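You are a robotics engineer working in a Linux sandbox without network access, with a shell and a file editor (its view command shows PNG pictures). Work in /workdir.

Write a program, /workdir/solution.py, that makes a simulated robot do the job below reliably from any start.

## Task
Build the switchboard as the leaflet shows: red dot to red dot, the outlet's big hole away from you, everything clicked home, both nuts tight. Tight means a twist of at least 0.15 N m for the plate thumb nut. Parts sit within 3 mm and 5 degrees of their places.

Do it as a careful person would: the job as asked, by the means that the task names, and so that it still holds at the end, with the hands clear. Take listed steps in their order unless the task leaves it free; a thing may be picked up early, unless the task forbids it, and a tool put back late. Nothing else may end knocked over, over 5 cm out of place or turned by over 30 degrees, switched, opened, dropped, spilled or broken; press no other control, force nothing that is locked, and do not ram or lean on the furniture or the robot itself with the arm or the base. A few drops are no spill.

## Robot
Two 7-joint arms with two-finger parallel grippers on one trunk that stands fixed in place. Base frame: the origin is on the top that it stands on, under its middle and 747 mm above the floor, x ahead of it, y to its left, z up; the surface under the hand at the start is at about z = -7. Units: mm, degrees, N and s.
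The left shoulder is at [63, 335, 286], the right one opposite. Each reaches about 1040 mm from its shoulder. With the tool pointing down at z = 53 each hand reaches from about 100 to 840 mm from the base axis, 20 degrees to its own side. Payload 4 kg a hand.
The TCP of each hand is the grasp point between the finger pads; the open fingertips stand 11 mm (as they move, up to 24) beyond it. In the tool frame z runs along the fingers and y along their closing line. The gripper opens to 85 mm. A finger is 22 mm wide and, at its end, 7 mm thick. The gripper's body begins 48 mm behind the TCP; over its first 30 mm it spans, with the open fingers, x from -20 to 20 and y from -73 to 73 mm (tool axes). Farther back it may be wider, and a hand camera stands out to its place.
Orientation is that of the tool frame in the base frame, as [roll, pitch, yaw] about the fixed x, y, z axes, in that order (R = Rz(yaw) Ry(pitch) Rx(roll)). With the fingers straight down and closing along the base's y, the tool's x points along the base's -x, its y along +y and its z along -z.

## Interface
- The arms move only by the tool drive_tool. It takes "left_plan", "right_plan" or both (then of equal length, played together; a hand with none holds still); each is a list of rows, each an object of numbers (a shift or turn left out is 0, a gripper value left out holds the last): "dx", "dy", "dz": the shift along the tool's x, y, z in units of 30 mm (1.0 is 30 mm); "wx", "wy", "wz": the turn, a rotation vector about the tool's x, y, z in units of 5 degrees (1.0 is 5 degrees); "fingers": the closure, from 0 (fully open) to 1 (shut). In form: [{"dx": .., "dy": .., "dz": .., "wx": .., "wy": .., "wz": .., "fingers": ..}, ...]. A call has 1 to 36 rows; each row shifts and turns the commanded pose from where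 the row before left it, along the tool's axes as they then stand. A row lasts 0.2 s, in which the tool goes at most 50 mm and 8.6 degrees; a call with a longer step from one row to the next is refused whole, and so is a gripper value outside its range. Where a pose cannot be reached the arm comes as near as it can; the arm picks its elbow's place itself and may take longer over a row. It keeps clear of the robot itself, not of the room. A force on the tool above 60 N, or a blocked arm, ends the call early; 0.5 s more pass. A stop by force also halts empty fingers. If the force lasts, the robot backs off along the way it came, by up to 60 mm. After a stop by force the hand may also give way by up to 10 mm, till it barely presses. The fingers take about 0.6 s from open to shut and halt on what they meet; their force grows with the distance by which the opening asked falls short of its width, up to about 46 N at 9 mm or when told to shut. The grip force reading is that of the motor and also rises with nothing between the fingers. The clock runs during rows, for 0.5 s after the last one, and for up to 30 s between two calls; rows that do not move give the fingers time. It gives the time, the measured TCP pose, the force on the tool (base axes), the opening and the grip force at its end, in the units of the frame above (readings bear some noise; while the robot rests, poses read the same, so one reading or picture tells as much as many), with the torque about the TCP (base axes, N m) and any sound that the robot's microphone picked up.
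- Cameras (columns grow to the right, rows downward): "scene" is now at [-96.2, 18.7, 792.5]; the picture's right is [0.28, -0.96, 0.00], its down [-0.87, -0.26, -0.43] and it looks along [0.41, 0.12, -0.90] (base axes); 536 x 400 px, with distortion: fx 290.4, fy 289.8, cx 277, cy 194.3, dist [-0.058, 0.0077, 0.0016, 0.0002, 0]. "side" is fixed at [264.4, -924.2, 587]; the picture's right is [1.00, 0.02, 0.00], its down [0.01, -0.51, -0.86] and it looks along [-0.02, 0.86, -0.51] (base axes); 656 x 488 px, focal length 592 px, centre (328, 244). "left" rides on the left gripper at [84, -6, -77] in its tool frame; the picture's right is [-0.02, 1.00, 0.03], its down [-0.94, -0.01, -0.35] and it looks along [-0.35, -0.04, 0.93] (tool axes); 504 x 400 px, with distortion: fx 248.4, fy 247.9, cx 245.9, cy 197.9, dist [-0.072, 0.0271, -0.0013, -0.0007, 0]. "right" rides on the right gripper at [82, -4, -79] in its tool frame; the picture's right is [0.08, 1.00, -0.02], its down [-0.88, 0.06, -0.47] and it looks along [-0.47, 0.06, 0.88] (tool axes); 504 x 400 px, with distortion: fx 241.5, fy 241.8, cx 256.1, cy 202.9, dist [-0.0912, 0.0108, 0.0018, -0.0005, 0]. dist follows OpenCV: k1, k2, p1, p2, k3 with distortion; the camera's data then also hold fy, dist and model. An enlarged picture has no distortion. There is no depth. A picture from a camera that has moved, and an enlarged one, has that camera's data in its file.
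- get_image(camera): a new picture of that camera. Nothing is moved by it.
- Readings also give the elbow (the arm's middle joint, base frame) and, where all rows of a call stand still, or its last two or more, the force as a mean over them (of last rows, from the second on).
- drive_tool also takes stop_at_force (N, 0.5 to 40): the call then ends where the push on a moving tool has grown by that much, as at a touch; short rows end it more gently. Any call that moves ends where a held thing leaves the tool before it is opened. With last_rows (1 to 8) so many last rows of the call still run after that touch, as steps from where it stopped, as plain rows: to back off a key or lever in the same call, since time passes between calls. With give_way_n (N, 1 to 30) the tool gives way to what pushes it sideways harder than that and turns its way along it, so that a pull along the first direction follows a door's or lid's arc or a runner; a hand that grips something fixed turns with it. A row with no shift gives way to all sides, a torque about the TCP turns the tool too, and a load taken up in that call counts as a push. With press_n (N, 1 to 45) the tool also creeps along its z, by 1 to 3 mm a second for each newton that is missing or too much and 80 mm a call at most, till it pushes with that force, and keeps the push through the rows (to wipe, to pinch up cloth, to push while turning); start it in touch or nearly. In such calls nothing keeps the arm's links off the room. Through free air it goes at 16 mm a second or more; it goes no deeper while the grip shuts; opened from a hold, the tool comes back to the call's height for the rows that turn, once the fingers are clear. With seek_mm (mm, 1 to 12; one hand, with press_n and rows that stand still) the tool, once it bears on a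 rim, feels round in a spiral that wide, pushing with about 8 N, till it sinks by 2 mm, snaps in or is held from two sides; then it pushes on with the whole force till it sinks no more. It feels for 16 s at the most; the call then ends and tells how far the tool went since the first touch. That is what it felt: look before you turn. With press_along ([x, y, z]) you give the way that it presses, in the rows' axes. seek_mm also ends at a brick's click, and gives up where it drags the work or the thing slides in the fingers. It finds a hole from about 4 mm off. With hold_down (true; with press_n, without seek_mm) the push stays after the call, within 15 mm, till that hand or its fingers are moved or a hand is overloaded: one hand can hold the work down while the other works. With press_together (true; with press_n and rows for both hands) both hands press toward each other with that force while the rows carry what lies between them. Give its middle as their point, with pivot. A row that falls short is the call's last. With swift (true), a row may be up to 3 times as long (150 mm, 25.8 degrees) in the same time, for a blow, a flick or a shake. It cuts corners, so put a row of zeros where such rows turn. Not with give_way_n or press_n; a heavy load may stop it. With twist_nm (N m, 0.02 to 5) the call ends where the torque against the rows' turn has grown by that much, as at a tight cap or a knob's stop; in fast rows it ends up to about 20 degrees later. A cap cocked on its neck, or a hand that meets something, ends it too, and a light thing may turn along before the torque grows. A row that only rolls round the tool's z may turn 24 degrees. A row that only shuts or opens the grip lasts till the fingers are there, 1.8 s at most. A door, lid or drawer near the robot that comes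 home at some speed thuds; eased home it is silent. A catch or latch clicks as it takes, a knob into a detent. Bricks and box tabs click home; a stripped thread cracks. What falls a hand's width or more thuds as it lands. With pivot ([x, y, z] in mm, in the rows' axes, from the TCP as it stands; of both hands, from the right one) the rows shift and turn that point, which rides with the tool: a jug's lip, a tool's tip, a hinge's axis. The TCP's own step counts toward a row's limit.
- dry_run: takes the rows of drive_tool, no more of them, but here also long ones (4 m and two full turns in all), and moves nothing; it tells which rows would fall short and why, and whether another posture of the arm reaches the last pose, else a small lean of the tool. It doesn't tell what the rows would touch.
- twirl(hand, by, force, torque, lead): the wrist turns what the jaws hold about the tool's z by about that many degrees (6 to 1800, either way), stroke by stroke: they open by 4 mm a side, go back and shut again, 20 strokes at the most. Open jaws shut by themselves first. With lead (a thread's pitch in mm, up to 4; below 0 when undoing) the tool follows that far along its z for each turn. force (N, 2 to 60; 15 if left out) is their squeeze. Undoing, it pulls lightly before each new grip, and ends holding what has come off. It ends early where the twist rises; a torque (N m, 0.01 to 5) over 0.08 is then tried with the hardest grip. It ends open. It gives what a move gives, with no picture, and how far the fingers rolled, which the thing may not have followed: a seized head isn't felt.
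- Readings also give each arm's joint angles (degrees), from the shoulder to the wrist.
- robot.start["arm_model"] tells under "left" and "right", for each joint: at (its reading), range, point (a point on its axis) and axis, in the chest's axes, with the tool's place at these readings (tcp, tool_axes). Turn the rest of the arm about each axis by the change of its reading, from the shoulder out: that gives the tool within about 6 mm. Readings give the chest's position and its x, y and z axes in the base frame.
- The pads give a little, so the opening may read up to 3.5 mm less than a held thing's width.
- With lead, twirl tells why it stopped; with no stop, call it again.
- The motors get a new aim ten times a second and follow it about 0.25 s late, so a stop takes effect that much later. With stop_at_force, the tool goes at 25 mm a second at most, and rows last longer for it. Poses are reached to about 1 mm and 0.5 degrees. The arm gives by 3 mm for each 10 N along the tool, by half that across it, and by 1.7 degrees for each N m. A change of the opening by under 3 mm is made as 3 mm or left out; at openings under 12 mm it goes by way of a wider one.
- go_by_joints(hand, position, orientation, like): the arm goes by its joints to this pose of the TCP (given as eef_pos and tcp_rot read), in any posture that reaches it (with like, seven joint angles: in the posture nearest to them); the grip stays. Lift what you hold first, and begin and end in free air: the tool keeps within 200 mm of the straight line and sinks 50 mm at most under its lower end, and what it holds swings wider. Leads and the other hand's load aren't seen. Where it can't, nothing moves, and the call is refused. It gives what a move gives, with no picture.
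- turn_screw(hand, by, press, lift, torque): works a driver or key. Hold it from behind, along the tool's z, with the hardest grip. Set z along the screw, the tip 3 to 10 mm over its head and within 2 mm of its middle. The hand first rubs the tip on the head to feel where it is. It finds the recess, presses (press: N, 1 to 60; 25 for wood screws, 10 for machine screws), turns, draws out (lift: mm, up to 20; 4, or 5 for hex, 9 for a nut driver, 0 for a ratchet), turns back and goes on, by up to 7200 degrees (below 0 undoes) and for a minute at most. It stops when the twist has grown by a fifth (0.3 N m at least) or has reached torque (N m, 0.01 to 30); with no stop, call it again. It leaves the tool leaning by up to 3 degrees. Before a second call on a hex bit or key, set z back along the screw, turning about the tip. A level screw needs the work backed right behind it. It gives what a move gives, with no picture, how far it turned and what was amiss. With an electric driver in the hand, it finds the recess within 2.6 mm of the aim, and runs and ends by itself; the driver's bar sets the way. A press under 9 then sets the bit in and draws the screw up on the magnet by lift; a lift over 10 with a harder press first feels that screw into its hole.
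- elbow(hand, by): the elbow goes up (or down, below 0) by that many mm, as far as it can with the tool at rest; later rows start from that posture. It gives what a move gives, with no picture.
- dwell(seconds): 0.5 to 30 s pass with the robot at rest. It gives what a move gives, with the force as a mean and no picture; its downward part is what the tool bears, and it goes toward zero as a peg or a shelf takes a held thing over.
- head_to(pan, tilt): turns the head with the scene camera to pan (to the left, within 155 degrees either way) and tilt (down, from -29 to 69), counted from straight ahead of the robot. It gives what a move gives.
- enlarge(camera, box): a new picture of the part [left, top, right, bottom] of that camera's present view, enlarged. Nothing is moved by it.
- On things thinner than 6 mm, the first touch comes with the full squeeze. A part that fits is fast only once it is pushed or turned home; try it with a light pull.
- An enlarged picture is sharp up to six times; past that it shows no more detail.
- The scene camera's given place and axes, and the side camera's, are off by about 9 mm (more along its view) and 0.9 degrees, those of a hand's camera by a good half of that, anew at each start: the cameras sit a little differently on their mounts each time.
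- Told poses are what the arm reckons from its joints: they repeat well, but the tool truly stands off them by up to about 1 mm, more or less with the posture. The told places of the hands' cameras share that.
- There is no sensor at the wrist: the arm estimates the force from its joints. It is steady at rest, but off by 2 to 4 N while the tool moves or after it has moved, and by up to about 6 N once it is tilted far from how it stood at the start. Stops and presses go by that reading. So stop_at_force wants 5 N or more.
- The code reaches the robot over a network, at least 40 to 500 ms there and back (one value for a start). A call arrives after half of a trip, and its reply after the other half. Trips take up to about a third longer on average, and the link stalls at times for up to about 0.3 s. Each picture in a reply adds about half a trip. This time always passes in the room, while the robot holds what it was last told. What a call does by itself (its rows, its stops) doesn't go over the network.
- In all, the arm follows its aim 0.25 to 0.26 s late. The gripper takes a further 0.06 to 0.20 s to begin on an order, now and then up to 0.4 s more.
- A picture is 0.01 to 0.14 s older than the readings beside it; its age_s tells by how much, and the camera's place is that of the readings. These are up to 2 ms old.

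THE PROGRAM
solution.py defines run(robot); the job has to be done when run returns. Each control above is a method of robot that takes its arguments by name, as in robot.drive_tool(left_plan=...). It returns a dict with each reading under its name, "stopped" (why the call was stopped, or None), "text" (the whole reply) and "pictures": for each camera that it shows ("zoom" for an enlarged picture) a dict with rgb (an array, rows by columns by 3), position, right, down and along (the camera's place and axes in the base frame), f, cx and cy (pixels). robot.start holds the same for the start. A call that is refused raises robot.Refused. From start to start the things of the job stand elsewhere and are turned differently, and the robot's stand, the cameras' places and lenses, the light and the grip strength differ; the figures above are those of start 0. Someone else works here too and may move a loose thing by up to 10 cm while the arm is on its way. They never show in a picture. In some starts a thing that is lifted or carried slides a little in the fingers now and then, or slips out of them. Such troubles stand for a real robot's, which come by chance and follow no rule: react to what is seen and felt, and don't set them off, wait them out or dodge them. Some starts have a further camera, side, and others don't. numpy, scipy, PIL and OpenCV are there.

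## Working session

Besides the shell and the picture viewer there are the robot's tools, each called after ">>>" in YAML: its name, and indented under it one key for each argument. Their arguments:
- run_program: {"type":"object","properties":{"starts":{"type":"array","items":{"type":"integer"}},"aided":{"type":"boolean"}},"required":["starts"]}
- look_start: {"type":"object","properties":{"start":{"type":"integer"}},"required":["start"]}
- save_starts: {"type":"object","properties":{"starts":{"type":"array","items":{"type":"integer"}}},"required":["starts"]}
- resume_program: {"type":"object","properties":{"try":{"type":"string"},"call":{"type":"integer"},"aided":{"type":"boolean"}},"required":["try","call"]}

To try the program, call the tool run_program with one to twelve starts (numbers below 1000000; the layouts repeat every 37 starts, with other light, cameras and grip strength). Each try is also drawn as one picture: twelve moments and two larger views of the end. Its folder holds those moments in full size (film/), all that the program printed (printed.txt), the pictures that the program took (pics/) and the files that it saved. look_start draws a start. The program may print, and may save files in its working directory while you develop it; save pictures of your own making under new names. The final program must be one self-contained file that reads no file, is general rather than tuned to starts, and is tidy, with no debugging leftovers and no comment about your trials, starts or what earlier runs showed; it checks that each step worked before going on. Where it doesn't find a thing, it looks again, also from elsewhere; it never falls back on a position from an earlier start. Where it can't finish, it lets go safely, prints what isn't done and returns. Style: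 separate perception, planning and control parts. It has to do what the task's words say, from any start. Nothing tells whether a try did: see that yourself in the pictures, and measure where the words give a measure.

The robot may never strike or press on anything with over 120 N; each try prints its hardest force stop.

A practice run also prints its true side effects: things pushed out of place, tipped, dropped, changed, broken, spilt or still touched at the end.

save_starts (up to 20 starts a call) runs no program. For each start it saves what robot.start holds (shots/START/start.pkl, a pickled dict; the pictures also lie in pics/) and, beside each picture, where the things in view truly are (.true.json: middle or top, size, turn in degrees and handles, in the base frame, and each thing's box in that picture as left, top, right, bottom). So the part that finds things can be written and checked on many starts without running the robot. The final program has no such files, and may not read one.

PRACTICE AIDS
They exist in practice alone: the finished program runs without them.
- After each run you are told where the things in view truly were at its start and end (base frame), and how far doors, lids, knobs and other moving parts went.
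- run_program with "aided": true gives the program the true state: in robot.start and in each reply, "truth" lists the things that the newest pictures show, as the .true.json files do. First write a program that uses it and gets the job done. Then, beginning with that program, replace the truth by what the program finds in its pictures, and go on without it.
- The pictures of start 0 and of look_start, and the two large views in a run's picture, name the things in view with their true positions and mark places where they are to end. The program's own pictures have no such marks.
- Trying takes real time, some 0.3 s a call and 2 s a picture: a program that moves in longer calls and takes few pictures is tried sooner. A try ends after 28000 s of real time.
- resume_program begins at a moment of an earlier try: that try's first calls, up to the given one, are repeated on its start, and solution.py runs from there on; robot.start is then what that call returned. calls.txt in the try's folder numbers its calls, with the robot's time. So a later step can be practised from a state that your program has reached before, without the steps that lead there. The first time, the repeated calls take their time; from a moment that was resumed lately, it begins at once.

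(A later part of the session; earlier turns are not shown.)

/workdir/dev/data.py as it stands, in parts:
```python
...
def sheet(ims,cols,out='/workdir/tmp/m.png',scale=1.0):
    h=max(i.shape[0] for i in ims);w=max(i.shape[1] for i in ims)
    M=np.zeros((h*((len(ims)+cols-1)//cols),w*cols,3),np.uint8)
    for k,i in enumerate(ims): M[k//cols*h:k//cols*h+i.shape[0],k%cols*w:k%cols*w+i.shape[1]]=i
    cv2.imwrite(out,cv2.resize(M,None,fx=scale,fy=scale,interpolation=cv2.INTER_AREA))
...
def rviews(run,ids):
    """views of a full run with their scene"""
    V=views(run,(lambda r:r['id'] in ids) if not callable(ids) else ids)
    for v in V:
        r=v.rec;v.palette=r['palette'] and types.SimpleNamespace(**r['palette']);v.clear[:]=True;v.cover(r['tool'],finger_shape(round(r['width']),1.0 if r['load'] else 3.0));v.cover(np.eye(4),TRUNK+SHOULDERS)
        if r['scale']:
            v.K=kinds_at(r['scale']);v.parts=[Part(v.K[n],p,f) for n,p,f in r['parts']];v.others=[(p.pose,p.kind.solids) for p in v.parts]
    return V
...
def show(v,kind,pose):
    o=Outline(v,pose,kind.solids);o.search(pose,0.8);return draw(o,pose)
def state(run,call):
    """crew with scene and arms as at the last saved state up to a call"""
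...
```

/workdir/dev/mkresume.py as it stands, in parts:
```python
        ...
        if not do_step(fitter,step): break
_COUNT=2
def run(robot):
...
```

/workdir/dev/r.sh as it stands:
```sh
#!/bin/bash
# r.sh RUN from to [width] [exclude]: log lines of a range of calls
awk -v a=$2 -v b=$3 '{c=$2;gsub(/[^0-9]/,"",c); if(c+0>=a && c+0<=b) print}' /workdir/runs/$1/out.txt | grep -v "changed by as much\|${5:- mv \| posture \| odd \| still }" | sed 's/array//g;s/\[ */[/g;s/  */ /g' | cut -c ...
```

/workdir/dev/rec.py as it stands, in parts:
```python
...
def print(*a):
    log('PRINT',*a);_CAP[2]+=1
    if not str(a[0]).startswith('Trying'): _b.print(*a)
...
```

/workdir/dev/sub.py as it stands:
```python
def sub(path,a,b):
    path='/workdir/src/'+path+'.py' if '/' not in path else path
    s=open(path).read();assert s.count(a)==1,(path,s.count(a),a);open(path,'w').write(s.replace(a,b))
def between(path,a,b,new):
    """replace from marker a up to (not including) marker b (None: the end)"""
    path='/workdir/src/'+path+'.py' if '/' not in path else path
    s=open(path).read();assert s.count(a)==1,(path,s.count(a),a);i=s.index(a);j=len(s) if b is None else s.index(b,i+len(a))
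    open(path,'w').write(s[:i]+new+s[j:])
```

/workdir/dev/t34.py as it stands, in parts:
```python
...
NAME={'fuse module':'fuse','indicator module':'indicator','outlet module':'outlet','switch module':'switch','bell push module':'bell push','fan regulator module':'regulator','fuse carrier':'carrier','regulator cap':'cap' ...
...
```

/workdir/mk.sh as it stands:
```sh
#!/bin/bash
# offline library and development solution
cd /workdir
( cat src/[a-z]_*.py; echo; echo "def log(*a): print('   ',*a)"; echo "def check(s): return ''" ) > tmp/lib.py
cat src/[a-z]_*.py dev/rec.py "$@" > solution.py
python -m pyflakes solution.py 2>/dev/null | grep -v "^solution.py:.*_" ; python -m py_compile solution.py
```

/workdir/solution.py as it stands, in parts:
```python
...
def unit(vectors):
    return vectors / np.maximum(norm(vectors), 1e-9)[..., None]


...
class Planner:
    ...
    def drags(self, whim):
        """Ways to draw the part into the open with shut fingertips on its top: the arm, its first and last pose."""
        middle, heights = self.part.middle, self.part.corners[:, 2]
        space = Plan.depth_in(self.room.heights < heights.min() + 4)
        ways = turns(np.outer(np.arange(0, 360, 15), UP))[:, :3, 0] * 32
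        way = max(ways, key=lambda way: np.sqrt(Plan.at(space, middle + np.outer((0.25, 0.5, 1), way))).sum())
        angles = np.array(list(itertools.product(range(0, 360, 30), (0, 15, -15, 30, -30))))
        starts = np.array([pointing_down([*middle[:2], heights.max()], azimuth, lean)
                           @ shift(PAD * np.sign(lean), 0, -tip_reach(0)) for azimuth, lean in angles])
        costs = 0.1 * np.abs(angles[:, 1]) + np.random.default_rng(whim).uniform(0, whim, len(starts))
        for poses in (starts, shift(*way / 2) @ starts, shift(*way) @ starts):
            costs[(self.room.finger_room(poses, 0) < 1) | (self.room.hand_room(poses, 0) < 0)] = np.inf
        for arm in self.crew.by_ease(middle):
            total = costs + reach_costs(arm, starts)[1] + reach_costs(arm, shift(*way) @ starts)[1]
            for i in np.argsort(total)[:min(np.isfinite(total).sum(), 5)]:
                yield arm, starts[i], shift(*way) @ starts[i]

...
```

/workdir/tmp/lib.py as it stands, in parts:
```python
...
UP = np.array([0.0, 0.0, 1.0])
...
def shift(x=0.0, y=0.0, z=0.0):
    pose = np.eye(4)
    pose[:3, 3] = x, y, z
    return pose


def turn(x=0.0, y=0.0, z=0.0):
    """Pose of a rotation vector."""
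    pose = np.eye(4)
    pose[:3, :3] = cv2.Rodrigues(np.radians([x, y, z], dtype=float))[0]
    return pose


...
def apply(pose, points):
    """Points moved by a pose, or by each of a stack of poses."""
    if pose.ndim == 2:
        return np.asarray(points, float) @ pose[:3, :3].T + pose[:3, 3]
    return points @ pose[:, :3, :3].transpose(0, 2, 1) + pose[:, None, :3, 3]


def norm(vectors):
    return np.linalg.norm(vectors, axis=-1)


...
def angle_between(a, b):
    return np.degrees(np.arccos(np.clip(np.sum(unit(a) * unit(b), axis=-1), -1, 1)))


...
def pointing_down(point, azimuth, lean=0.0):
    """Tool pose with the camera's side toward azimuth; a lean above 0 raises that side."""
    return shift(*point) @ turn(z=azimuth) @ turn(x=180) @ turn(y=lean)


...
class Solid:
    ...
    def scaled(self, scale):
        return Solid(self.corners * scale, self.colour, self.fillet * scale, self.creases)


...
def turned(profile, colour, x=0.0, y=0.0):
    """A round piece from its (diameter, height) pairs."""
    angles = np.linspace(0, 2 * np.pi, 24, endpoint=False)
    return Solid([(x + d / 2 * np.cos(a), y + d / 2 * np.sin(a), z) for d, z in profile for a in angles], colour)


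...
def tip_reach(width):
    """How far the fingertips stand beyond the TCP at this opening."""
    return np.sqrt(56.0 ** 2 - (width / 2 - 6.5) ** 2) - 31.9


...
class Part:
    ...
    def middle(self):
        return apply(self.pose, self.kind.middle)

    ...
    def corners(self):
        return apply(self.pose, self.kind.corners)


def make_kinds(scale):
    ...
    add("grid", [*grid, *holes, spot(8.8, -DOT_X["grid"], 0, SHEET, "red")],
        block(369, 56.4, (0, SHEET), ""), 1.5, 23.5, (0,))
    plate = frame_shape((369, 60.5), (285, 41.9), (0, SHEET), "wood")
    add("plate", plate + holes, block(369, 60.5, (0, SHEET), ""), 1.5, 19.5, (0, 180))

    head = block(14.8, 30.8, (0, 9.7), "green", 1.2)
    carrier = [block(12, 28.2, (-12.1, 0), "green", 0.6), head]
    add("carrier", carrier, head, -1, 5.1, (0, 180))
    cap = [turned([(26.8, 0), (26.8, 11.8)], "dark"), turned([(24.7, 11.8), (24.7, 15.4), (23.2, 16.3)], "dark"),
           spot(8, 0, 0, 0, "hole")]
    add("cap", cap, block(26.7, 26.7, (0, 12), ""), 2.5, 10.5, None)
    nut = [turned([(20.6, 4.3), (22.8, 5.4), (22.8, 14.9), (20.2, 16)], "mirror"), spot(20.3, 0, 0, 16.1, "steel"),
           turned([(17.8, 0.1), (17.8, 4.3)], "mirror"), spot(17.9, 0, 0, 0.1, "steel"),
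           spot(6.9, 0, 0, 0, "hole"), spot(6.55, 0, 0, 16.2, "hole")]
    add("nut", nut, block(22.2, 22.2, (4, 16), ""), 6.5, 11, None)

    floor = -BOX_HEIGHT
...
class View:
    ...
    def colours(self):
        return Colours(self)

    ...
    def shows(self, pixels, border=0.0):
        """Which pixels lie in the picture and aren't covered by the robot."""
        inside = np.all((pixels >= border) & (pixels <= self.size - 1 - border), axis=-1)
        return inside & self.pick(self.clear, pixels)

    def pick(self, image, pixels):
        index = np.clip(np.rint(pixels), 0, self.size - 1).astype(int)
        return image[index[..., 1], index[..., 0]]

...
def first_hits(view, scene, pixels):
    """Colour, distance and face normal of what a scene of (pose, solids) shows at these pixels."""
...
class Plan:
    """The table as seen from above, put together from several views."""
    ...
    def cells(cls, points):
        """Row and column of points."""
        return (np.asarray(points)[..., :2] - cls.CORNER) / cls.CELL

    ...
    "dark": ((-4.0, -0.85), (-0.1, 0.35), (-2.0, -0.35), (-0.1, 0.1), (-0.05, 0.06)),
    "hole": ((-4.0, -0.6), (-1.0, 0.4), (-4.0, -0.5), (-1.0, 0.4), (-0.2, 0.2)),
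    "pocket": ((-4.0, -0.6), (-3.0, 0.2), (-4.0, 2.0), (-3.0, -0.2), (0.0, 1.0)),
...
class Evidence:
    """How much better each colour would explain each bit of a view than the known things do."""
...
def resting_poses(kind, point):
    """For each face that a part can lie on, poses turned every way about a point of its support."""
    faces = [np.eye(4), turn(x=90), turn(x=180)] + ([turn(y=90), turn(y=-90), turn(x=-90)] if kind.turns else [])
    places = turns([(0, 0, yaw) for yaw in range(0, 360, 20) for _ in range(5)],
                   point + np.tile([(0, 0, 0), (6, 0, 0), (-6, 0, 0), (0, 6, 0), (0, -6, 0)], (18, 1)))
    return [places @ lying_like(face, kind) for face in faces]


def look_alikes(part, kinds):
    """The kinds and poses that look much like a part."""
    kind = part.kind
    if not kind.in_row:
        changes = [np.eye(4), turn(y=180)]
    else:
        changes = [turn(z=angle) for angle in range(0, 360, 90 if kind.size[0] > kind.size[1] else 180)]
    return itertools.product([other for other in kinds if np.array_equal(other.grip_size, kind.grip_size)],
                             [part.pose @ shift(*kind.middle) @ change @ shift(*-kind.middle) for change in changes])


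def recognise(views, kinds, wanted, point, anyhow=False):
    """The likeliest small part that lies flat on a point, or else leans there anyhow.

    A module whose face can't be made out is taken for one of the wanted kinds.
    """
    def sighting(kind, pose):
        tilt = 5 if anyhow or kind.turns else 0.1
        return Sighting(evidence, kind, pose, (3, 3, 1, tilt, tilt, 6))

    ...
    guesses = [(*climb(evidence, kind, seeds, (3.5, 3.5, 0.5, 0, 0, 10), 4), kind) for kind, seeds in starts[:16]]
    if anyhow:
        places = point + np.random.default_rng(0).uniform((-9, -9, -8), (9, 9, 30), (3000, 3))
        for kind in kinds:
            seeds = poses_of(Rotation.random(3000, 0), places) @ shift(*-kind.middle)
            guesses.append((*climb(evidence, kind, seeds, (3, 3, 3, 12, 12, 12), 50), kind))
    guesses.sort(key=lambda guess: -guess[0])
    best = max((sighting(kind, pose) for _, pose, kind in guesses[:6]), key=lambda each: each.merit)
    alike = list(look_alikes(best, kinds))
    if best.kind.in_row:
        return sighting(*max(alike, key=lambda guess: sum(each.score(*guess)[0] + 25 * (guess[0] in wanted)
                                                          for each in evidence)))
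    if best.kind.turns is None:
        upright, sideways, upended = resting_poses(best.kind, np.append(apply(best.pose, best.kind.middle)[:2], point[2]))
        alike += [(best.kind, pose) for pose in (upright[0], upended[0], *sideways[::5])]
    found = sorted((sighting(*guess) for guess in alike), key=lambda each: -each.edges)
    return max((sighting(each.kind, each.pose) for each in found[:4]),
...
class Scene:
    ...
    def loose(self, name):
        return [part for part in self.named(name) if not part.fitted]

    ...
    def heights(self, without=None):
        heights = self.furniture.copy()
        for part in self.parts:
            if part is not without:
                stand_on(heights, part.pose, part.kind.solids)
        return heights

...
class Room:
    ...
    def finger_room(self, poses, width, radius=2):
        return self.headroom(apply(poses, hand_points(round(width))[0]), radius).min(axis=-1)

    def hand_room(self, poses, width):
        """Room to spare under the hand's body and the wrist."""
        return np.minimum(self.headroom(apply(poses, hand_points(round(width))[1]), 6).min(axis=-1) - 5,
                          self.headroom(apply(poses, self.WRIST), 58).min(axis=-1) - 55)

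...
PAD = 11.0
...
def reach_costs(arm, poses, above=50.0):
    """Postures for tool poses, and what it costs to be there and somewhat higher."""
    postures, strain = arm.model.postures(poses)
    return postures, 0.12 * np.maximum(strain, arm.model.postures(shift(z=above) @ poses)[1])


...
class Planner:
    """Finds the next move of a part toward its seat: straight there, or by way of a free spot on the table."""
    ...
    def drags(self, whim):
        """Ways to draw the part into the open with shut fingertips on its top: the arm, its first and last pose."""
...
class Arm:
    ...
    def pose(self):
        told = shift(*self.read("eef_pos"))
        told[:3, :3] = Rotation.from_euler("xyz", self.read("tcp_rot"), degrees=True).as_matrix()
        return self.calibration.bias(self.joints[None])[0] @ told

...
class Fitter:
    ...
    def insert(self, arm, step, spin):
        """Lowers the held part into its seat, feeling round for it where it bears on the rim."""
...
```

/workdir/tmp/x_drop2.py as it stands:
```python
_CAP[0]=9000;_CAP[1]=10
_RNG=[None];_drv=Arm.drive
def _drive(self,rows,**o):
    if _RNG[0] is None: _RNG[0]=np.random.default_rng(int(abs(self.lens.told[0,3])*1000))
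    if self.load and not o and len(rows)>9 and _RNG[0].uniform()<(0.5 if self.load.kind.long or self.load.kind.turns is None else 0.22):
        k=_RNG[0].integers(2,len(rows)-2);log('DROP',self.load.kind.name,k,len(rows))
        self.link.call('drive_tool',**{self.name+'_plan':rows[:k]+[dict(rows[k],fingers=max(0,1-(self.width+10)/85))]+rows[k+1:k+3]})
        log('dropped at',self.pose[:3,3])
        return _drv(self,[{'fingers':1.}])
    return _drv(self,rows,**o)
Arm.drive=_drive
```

View /workdir/tmp/m.png

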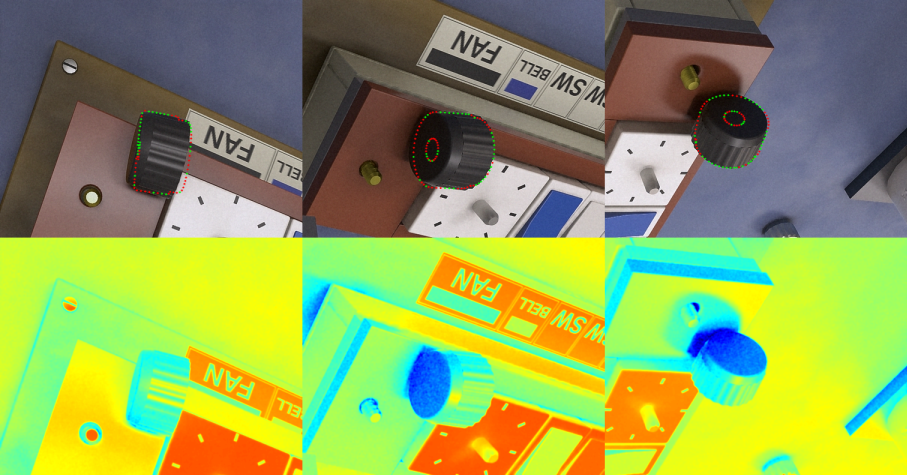

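```bash
cd /workdir && export OMP_NUM_THREADS=1 && cat > dev/t65.py <<'E'
from data import *
import glob
R=[]
for d in sorted(glob.glob('/workdir/runs/03[2345]_start*')+glob.glob('/workdir/runs/025_start*')):
    def f(r):
        return r['tag'][0]=='confirm' and any(n=='cap' and norm(p[:3,3]-r['args'][0])<12 for n,p,_ in r['parts'])
    for v in rviews(d.split('/')[-1],f):
        p=[p for p in v.parts if p.kind.name=='cap'][0];px=np.indices((100,126))[::-1].reshape(2,-1).T*4.
        c,dist,n=first_hits(v,[(p.pose,[s.scaled(.96) for s in p.kind.solids])],px);ok=np.isfinite(dist)&v.shows(px)
        R.append(np.column_stack([n[ok,2],*(v.pick(l,px[ok]) for l in(v.colours.light,v.colours.blue,v.colours.green)),np.full(ok.sum(),abs(p.pose[2,2])<.5)]))
print(len(R),sum(r[0,4] for r in R));R=np.vstack(R)
for side in(0,1):
  for a,b in((-1,-.1),(-.1,.15),(.15,.45),(.45,.75),(.75,1.1)):
    m=(R[:,0]>a)&(R[:,0]<=b)&(R[:,4]==side)
    if m.sum()>50: print(side,a,b,m.sum(),*np.percentile(R[m,1:4],(5,50,80,95),axis=0).T)
E
python dev/t65.py
```

```text
27 2.0
0 -0.1 0.15 4255 [-1.67 -1.3  -1.1  -0.86] [0.05 0.2  0.28 0.35] [-0.06 -0.02  0.    0.02]
0 0.45 0.75 1155 [-1.31 -0.85 -0.59 -0.31] [-0.06 -0.02  0.03  0.11] [-0.03 -0.    0.01  0.02]
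0 0.75 1.1 10089 [-1.19 -0.72 -0.48 -0.23] [-0.08 -0.03 -0.02  0.16] [-0.03  0.    0.01  0.02]
1 -0.1 0.15 491 [-1.7  -1.51 -0.85 -0.64] [-0.02  0.17  0.21  0.28] [-0.04 -0.02 -0.    0.01]
1 0.15 0.45 61 [-1.42 -0.83 -0.7  -0.64] [-0.    0.07  0.14  0.19] [-0.03 -0.01 -0.    0.  ]
1 0.45 0.75 142 [-1.33 -0.79 -0.67 -0.6 ] [-0.05 -0.01  0.04  0.1 ] [-0.03 -0.01  0.    0.01]
1 0.75 1.1 532 [-0.9  -0.6  -0.33 -0.12] [-0.05 -0.03 -0.02  0.  ] [-0.02 -0.    0.    0.01]
```

```bash
cd /workdir && export OMP_NUM_THREADS=1 && cat > tmp/e.py <<'E'
import sys; sys.path.insert(0,'dev')
from sub import *
sub('b_solid','''    cap = [turned([(26.8, 0), (26.8, 11.8)], "dark"), turned([(24.7, 11.8), (24.7, 15.4), (23.2, 16.3)], "dark"),''','''    cap = [turned([(26.8, 0), (26.8, 11.8)], "glossy"), turned([(24.7, 11.8), (24.7, 15.4), (23.2, 16.3)], "glossy"),''')
sub('g_recognise','''    "hole": (''','''    "glossy": ((-4.0, -0.5), (-0.1, 0.35), (-2.0, -0.05), (-0.1, 0.1), (-0.05, 0.05)),
    "hole": (''')
between('g_recognise','def look_alikes(part, kinds):','def recognise','''def look_alikes(part, kinds):
    """The kinds and poses that look much like a part: those of its size, or all round ones."""
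    kind = part.kind
    if kind.in_row:
        changes = [turn(z=angle) for angle in range(0, 360, 90 if kind.size[0] > kind.size[1] else 180)]
        return [(other, part.pose @ change) for other in kinds for change in changes
                if np.array_equal(other.grip_size, kind.grip_size)]
    return [(other, part.pose @ shift(*kind.middle) @ turn(y=angle) @ shift(*-other.middle))
            for other in kinds for angle in (0, 180) if other is kind or not (other.turns or kind.turns)]


''')
sub('g_recognise','alike = list(look_alikes(best, kinds))','alike = look_alikes(best, kinds)')
E
python tmp/e.py && ./mk.sh && cat > dev/t66.py <<'E'
from data import *
from t34 import NAME
import glob
for d in sorted(sum((glob.glob(f'/workdir/runs/{a}') for a in sys.argv[1:]),[])):
    V=rviews(d.split('/')[-1],lambda r:'inspect_small' in r['tag']);out=[]
    for key,W in itertools.groupby(V,lambda v:tuple(v.rec['args'][0])):
        W=list(W);place=np.array(key)-12*UP;T=W[-1].rec['truth'];T=(T['things'] if isinstance(T,dict) else T) or []
        T=[t for t in T if norm((t['centre']-place)[:2])<25 and NAME.get(t['name']) in('cap','nut')]
        if not T or len(W)<2: continue
        kinds=[k for n,k in W[0].K.items() if not k.long and not any(p.fitted and p.kind is k and n not in('switch','nut') for p in W[0].parts)]
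        s=recognise(W[:2],kinds,kinds,place)
        if not s.sure and len(W)>2: s=recognise(W,kinds,kinds,place,True)
        e=norm(apply(s.pose,s.kind.middle)-T[0]['centre']);tl=angle_between(s.pose[:3,2],UP)
        out.append(f"{s.kind.name} {s.match:.2f} {s.support:.2f}"+(f" !!{NAME[T[0]['name']]} e{e:.0f} {tl:.0f}/{T[0]['tilt']} v{W[0].id}" if e>2.5 or abs(tl-T[0]['tilt'])>10 or s.kind.name!=NAME[T[0]['name']] else ''))
    print(d[-11:],'; '.join(out),flush=True)
E
python dev/t66.py '035*' '032*' > tmp/o1.txt & python dev/t66.py '034*' > tmp/o2.txt; wait; cat tmp/o1.txt tmp/o2.txt
```

```text
/032_start7 nut -0.11 0.31 !!cap e21 90/0 v495; nut 0.15 0.98; cap 0.79 0.83; nut 0.66 0.83
035_start43 nut 0.62 0.92; cap 0.73 0.91; nut 0.61 0.96
035_start44 cap 0.72 0.91; nut 0.62 0.96; nut 0.60 0.96; cap 0.72 0.93; cap 0.72 0.92; cap 0.77 0.85; cap 0.70 0.77; nut 0.40 0.98
035_start45 cap 0.55 0.92; nut 0.56 0.99; nut 0.62 0.99; cap 0.02 0.43 !!cap e10 179/88 v900; cap 0.22 0.91
035_start46 nut 0.61 0.94; nut 0.60 0.98; cap 0.75 0.91; cap 0.75 0.84
035_start47 cap 0.76 0.95; nut 0.64 0.97; nut 0.62 0.98
035_start48 cap 0.69 0.75; nut 0.60 0.97; nut 0.60 0.99; cap 0.68 0.85
034_start37 cap 0.77 0.99; nut 0.58 0.91; nut 0.62 0.95
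034_start38 nut 0.64 0.97; nut 0.63 0.98; cap 0.72 0.85
034_start39 nut 0.55 0.96; cap 0.75 0.96; nut 0.60 0.92
034_start40 nut 0.40 0.86; cap 0.77 0.99; nut 0.48 0.98
034_start41 cap 0.77 0.91; nut 0.63 0.91; nut 0.51 0.97
034_start42 cap 0.78 0.99; nut 0.66 0.98; nut 0.63 0.90
034_start53 nut 0.57 0.96; nut 0.56 0.95; cap 0.75 0.91
034_start55 cap 0.75 0.91; nut 0.64 0.98; nut 0.59 0.95
```

```bash
cd /workdir && export OMP_NUM_THREADS=1 && cat > tmp/e.py <<'E'
import sys; sys.path.insert(0,'dev')
from sub import *
between('g_recognise','''    if best.kind.turns is None:
        upright, sideways''','    found = sorted(','''    foot = np.append(apply(best.pose, best.kind.middle)[:2], point[2])
    for kind in [kind for kind in kinds if not (kind.turns or best.kind.turns)]:
        upright, sideways, upended = resting_poses(kind, foot)
        alike += [(kind, pose) for pose in (upright[0], upended[0], *sideways[::5])]
''')
E
python tmp/e.py && ./mk.sh; python dev/t66.py '035*45' '035*44' '035*48'; dev/r.sh 035_start48 960 1060 130 | grep -v "\.\. " | head -24; cat > dev/t67.py <<'E'
from data import *
c=state('035_start48',1003);sc=c.scene
for p in sc.loose('switch'): print(p.middle,p.pose[:3,:3].T.round(2).tolist())
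p=min(sc.loose('switch'),key=lambda p:norm(p.middle[:2]-(128,-351)))
h=sc.heights()-sc.level;cc=Plan.cells(p.middle).astype(int);im=cv2.applyColorMap((np.sqrt(h.clip(0,300)/300)*255).astype(np.uint8),cv2.COLORMAP_JET)[cc[0]-100:cc[0]+100,cc[1]-100:cc[1]+100][::-1,::-1]
V=rviews('035_start48',lambda r:990<r['id']<=1003)
sheet([cv2.resize(im,None,fx=2,fy=2,interpolation=0)]+[show(v,p.kind,p.pose) for v in V[-2:]],3,scale=.7)
E
python dev/t67.py
```

```text
035_start44 cap 0.72 0.91; nut 0.62 0.96; nut 0.60 0.96; cap 0.72 0.93; cap 0.72 0.92; cap 0.77 0.85; cap 0.70 0.77; nut 0.40 0.98
035_start45 cap 0.55 0.92; nut 0.56 0.99; nut 0.62 0.99; nut 0.03 0.47 !!cap e8 2/88 v900; cap 0.22 0.91
035_start48 cap 0.69 0.75; nut 0.60 0.97; nut 0.60 0.99; cap 0.68 0.85
[1792 c960] note switch [160.8 -442.8 2.1] 83 m 0.77 s 0.86 T [-0.2 0.2 0.1] tilt 83
[1792 c960] ADVANCE switch [160.8 -442.8 2.1] rss 271 cpu 148
[1792 c960] move switch right 14.7 [324. -526. 7.2] lean 62 w 42 62 togo 0.0
[1808 c966] confirm [0.4 -0.4 0. ] [0.1 -0. 0.1] m 0.84 s 0.92 T [0.1 -0.3 0.1] tilt 83
[1814 c969] grip -0.1 [-0.6 0. 0.2] [1.2 2.4 1.1] 49.2
[1817 c972] DROP switch 6 21
[1820 c973] dropped at [220.4 -417.7 62.3]
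[1821 c974] PRINT Trying again: the switch slipped in the right hand.
[1849 c997] note cap [206.1 -436.1 -1.4] 0 m 0.38 s 0.85 T [0.1 -0.1 -0.4] tilt 0
[1858 c1003] note switch [128.1 -351.1 2.7] 90 m 0.77 s 0.91 T [0.1 -0.1 0.7] tilt 90
[1858 c1003] ADVANCE switch [128.1 -351.1 2.7] rss 271 cpu 157
[1858 c1003] PRINT Trying again: no hand can take the switch as it lies.
[1861 c1004] ADVANCE switch [128.1 -351.1 2.7] rss 271 cpu 157
[1861 c1004] PRINT Trying again: no hand can take the switch as it lies.
[1862 c1005] ADVANCE switch [215.4 389.6 2.8] rss 271 cpu 157
[1868 c1007] move switch left 15.7 [372. 434. 7.2] lean 28 w 42 62 togo 0.0
[1876 c1012] confirm [-0. 0.6 -0. ] [-0. 0.1 0.3] m 0.72 s 0.98 T [0.3 1.1 0.8] tilt 90
[1881 c1015] grip -0.1 [-0.2 0.1 -0.2] [-1.5 0.2 0. ] 49.8
[1896 c1022] laid True [0.1 0.2 0.3] [-0.9 0. 2.6]
[1898 c1024] ADVANCE switch [128.1 -351.1 2.7] rss 271 cpu 159
[1898 c1024] PRINT Trying again: no hand can take the switch as it lies.
[1900 c1025] ADVANCE switch [128.1 -351.1 2.7] rss 271 cpu 159
[1900 c1025] PRINT Trying again: no hand can take the switch as it lies.
[1901 c1026] ADVANCE switch [128.1 -351.1 2.7] rss 271 cpu 159
[215.38 389.59   2.79] [[-0.0, -0.01, 1.0], [0.88, -0.47, -0.0], [0.47, 0.88, 0.01]]
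[ 128.06 -351.06    2.73] [[-0.0, -0.0, -1.0], [-0.58, 0.82, -0.0], [0.82, 0.58, -0.0]]
```

View /workdir/tmp/m.png

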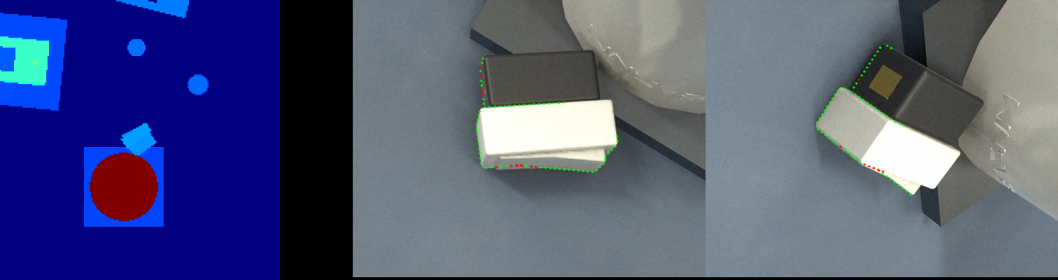

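```bash
cd /workdir && export OMP_NUM_THREADS=1 && cat > dev/t68.py <<'E'
from data import *
c=state('035_start48',1003);sc=c.scene
p=min(sc.loose('switch'),key=lambda p:norm(p.middle[:2]-(128,-351)));P=Planner(c,p)
print([(a.name,s[:3,3],e[:3,3]) for a,s,e in P.drags(0)][:3])
for lean in (0,15,-15,30,-30,45,-45,55):
    S=np.array([pointing_down([*p.middle[:2],p.corners[:,2].max()],az,lean)@shift(PAD*np.sign(lean),0,-tip_reach(0)) for az in range(0,360,30)])
    ok=(P.room.finger_room(S,0)>1)&(P.room.hand_room(S,0)>0)
    print(lean,(P.room.finger_room(S,0)>1).sum(),np.arange(0,360,30)[ok],*(reach_costs(a,S)[1][ok].round() for a in c.arms))
V=rviews('035_start45',[900,903,906]);K=V[0].K;ev=[Evidence(v) for v in V];k=K['cap']
s=recognise(V,[k],[k],np.array([322.,-399,58]),True);print(apply(s.pose,k.middle),s.match,s.support,s.merit,s.edges)
kk=[K[n] for n in('cap','nut','carrier')]
s=recognise(V,kk,[k],np.array([322.,-399,58]),True);print(s.kind.name,apply(s.pose,s.kind.middle),s.match,s.support,s.merit,s.edges)
E
python dev/t68.py; grep -c NOFOLLOW runs/035_start48/out.txt
```

```text
[]
0 12 [] [] []
15 9 [] [] []
-15 9 [] [] []
30 10 [] [] []
-30 10 [  0 330] [ 5. inf] [inf inf]
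45 8 [150 180] [inf inf] [2. 2.]
-45 8 [  0  30 300 330] [inf  1. inf inf] [0. 0. 0. 0.]
55 8 [120 150 180 210] [inf inf inf  1.] [2. 2. 2. 2.]
[ 328.12 -390.05   71.73] 0.12929952695249475 0.5023255813953489 208.10083263319748 54.25116279069768
nut [ 327.61 -390.06   70.04] 0.18821557313583828 0.47368421052631576 219.12694753797877 63.94736842105263
0
```

```bash
cd /workdir && export OMP_NUM_THREADS=1 && cat > tmp/e.py <<'E'
import sys; sys.path.insert(0,'dev')
from sub import *
sub('g_recognise','for pose in (upright[0], upended[0], *sideways[::5])]','for pose in [*upright[:5], *upended[:5], *sideways][::1 if anyhow else 5]]')
sub('n_plan','(0, 15, -15, 30, -30))))','(0, 15, -15, 30, -30, 45, -45))))')
E
python tmp/e.py && ./mk.sh; time python dev/t68.py | sed -n '1p;10,11p'; python dev/mkresume.py 035_start48 1003 && sed -i 's/^_COUNT=2/_COUNT=1/' solution.py
```

```text
[('right', array([ 137.06, -351.06,   39.24]), array([ 169.06, -351.06,   39.24])), ('right', array([ 135.85, -355.56,   39.24]), array([ 167.85, -355.56,   39.24])), ('right', array([ 135.85, -346.57,   39.24]), array([ 167.85, -346.57,   39.24]))]
[ 332.35 -393.93   72.08] 0.18698240173765351 0.9255813953488372 508.6140499565365 184.1906976744186
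cap [ 332.16 -391.16   71.78] 0.1871285941833939 0.51440329218107 308.1743259828414 64.30041152263374
real	0m30.826s
user	0m30.348s
sys	0m0.079s
```

>>> resume_program:
  try: "035_start48"
  call: 1003
  aided: true

```text
start 48: the program ran to its end; ended at 2064 s after 315 calls; force stops 0; side effects: none; picture: runs/038_start48/film.png
truly, at the start (base frame, mm): module grid middle [424.0, 163.0, 5.0], turned -101.0 degrees; face plate middle [379.0, -240.0, 5.0], turned -104.0 degrees; fuse module middle [161.0, 261.0, 2.0], turned -137.0 degrees; indicator module middle [478.0, -202.0, 2.0], turned 173.0 degrees; outlet module middle [261.0, -452.0, 6.0], turned -17.0 degrees; switch module middle [134.0, -478.0, 2.0], turned 159.0 degrees; switch module middle [215.0, 389.0, 2.0], turned -118.0 degrees; switch module middle [350.0, 232.0, 2.0], turned 76.0 degrees; switch module middle [183.0, -297.0, 2.0], turned -51.0 degrees; switch module middle [549.0, 175.0, 2.0], turned -65.0 degrees; bell push module middle [160.0, 5.0, 2.0], turned 37.0 degrees; fan regulator module middle [264.0, 485.0, 11.0], turned -28.0 degrees; fuse carrier middle [135.0, -77.0, -2.0], turned -127.0 degrees; regulator cap middle [198.0, -430.0, -1.0], turned -117.0 degrees; plate thumb nut middle [97.0, 112.0, -1.0], turned -66.0 degrees; plate thumb nut middle [259.0, -348.0, -1.0], turned 159.0 degrees
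truly, at the end (base frame, mm): module grid middle [256.0, -31.0, 42.0], turned -96.0 degrees; face plate middle [379.0, -240.0, 5.0], turned -104.0 degrees; fuse module middle [270.0, 103.0, 48.0], turned -96.0 degrees; indicator module middle [267.0, 78.0, 47.0], turned -96.0 degrees; outlet module middle [263.0, 42.0, 46.0], turned -96.0 degrees; switch module middle [128.0, -351.0, 2.0], turned 35.0 degrees; switch module middle [372.0, 434.0, 8.0], turned -40.0 degrees; switch module middle [260.0, 5.0, 48.0], turned -96.0 degrees; switch module middle [257.0, -19.0, 48.0], turned -96.0 degrees; switch module middle [255.0, -43.0, 49.0], turned -96.0 degrees; bell push module middle [160.0, 5.0, 2.0], turned 37.0 degrees; fan regulator module middle [264.0, 485.0, 11.0], turned -28.0 degrees; fuse carrier middle [135.0, -77.0, -2.0], turned -127.0 degrees; regulator cap middle [206.0, -436.0, -1.0], turned -109.0 degrees; plate thumb nut middle [97.0, 112.0, -1.0], turned -66.0 degrees; plate thumb nut middle [259.0, -348.0, -1.0], turned 159.0 degrees
DEV CAP
```

```bash
cd /workdir && dev/r.sh 038_start48 1000 1030 260 " odd " | head -14; grep -c NOFOLLOW runs/038_start48/out.txt; grep dragged runs/038_start48/out.txt
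```

```text
[1860 c1006] ADVANCE switch [128.1 -351.1 2.7] rss 107 cpu 1
[1861 c1008] NOFOLLOW right 22 [169.1 -351.1 39.2] row 20, 21, 22 (row 20: the arm would meet the robot's body; short by 123.0 mm and 0.0 degrees; another posture of the arm reaches the last pose)
[1861 c1009] NOFOLLOW right 30 [169.1 -351.1 39.2] row 17, 18, 19 (row 17: the arm would meet the robot's body; short by 123.0 mm and 0.0 degrees; another posture of the arm reaches the last pose)
[1861 c1010] NOFOLLOW right 32 [169.1 -351.1 39.2] row 18, 19, 20 (row 18: the arm would meet the robot's body; short by 123.0 mm and 0.0 degrees; another posture of the arm reaches the last pose)
[1861 c1011] NOFOLLOW right 38 [169.1 -351.1 39.2] row 21, 22, 23 (row 21: the arm would meet the robot's body; short by 123.0 mm and 0.0 degrees; another posture of the arm reaches the last pose)
[1863 c1013] NOFOLLOW right 18 [167.9 -355.6 39.2] row 14, 15, 16, 17 (row 14: the arm would meet the robot's body; short by 6.0 mm and 4.0 degrees; another posture of the arm reaches the last pose)
[1863 c1014] NOFOLLOW right 26 [167.9 -355.6 39.2] row 22, 23, 24, 25 (row 22: the arm would meet the robot's body; short by 6.0 mm and 2.0 degrees; another posture of the arm reaches the last pose)
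[1863 c1015] NOFOLLOW right 28 [167.9 -355.6 39.2] row 14, 15, 16, 17 (row 14: the arm would meet the robot's body; short by 6.0 mm and 1.0 degrees; another posture of the arm reaches the last pose)
[1863 c1016] NOFOLLOW right 34 [167.9 -355.6 39.2] row 17, 18, 19, 20 (row 17: the arm would meet the robot's body; short by 6.0 mm and 1.0 degrees; another posture of the arm reaches the last pose)
[1864 c1018] NOFOLLOW right 26 [167.9 -346.6 39.2] row 22, 23, 24, 25 (row 22: the arm would meet the robot's body; short by 6.0 mm and 9.0 degrees; another posture of the arm reaches the last pose)
[1864 c1019] NOFOLLOW right 33 [167.9 -346.6 39.2] row 16, 17, 18, 19 (row 16: the arm would meet the robot's body; short by 3.0 mm and 2.0 degrees; another posture of the arm reaches the last pose)
[1864 c1020] NOFOLLOW right 34 [167.9 -346.6 39.2] row 17, 18, 19, 20 (row 17: the arm would meet the robot's body; short by 4.0 mm and 1.0 degrees; another posture of the arm reaches the last pose)
[1864 c1021] NOFOLLOW right 41 [167.9 -346.6 39.2] row 20, 21, 22, 23 (row 20: the arm would meet the robot's body; short by 5.0 mm and 1.0 degrees; another posture of the arm reaches the last pose)
[1866 c1023] NOFOLLOW right 15 [164.6 -358.9 39.2] row 11, 12, 13, 14 (row 11: the arm would meet the robot's body; short by 4.0 mm and 2.0 degrees; another posture of the arm reaches the last pose)
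188
```

```bash
cd /workdir && export OMP_NUM_THREADS=1 && cat > tmp/e.py <<'E'
import sys; sys.path.insert(0,'dev')
from sub import *
sub('n_plan','''        starts = np.array([pointing_down([*middle[:2], heights.max()], azimuth, lean)''','''        touch = middle + unit(way) * self.kind.size.min() * (0.1, 0.4)[whim % 2]
        starts = np.array([pointing_down([*touch[:2], heights.max()], azimuth, lean)''')
E
python tmp/e.py;  python dev/mkresume.py 035_start48 1003 && sed -i 's/^_COUNT=2/_COUNT=1/' solution.py
```

```text
(no output)
```

>>> resume_program:
  try: "035_start48"
  call: 1003
  aided: true

```text
start 48: the program ran to its end; ended at 2040 s after 113 calls; force stops 0; side effects: none; picture: runs/039_start48/film.png
truly, at the start (base frame, mm): module grid middle [424.0, 163.0, 5.0], turned -101.0 degrees; face plate middle [379.0, -240.0, 5.0], turned -104.0 degrees; fuse module middle [161.0, 261.0, 2.0], turned -137.0 degrees; indicator module middle [478.0, -202.0, 2.0], turned 173.0 degrees; outlet module middle [261.0, -452.0, 6.0], turned -17.0 degrees; switch module middle [134.0, -478.0, 2.0], turned 159.0 degrees; switch module middle [215.0, 389.0, 2.0], turned -118.0 degrees; switch module middle [350.0, 232.0, 2.0], turned 76.0 degrees; switch module middle [183.0, -297.0, 2.0], turned -51.0 degrees; switch module middle [549.0, 175.0, 2.0], turned -65.0 degrees; bell push module middle [160.0, 5.0, 2.0], turned 37.0 degrees; fan regulator module middle [264.0, 485.0, 11.0], turned -28.0 degrees; fuse carrier middle [135.0, -77.0, -2.0], turned -127.0 degrees; regulator cap middle [198.0, -430.0, -1.0], turned -117.0 degrees; plate thumb nut middle [97.0, 112.0, -1.0], turned -66.0 degrees; plate thumb nut middle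 [259.0, -348.0, -1.0], turned 159.0 degrees
truly, at the end (base frame, mm): module grid middle [256.0, -31.0, 42.0], turned -96.0 degrees; face plate middle [379.0, -240.0, 5.0], turned -104.0 degrees; fuse module middle [269.0, 103.0, 48.0], turned -96.0 degrees; indicator module middle [267.0, 78.0, 47.0], turned -96.0 degrees; outlet module middle [263.0, 42.0, 46.0], turned -96.0 degrees; switch module middle [252.0, -68.0, 49.0], turned -96.0 degrees; switch module middle [215.0, 389.0, 2.0], turned -118.0 degrees; switch module middle [259.0, 5.0, 48.0], turned -96.0 degrees; switch module middle [257.0, -19.0, 48.0], turned -96.0 degrees; switch module middle [255.0, -43.0, 49.0], turned -95.0 degrees; bell push module middle [160.0, 5.0, 2.0], turned 37.0 degrees; fan regulator module middle [264.0, 485.0, 11.0], turned -28.0 degrees; fuse carrier middle [135.0, -77.0, -2.0], turned -127.0 degrees; regulator cap middle [206.0, -436.0, -1.0], turned -109.0 degrees; plate thumb nut middle [97.0, 112.0, -1.0], turned -66.0 degrees; plate thumb nut middle [259.0, -348.0, -1.0], turned 159.0 degrees
```

```bash
cd /workdir && cp -r src tmp/src_039 && ./mk.sh tmp/x_drop2.py
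```

```text
(no output)
```

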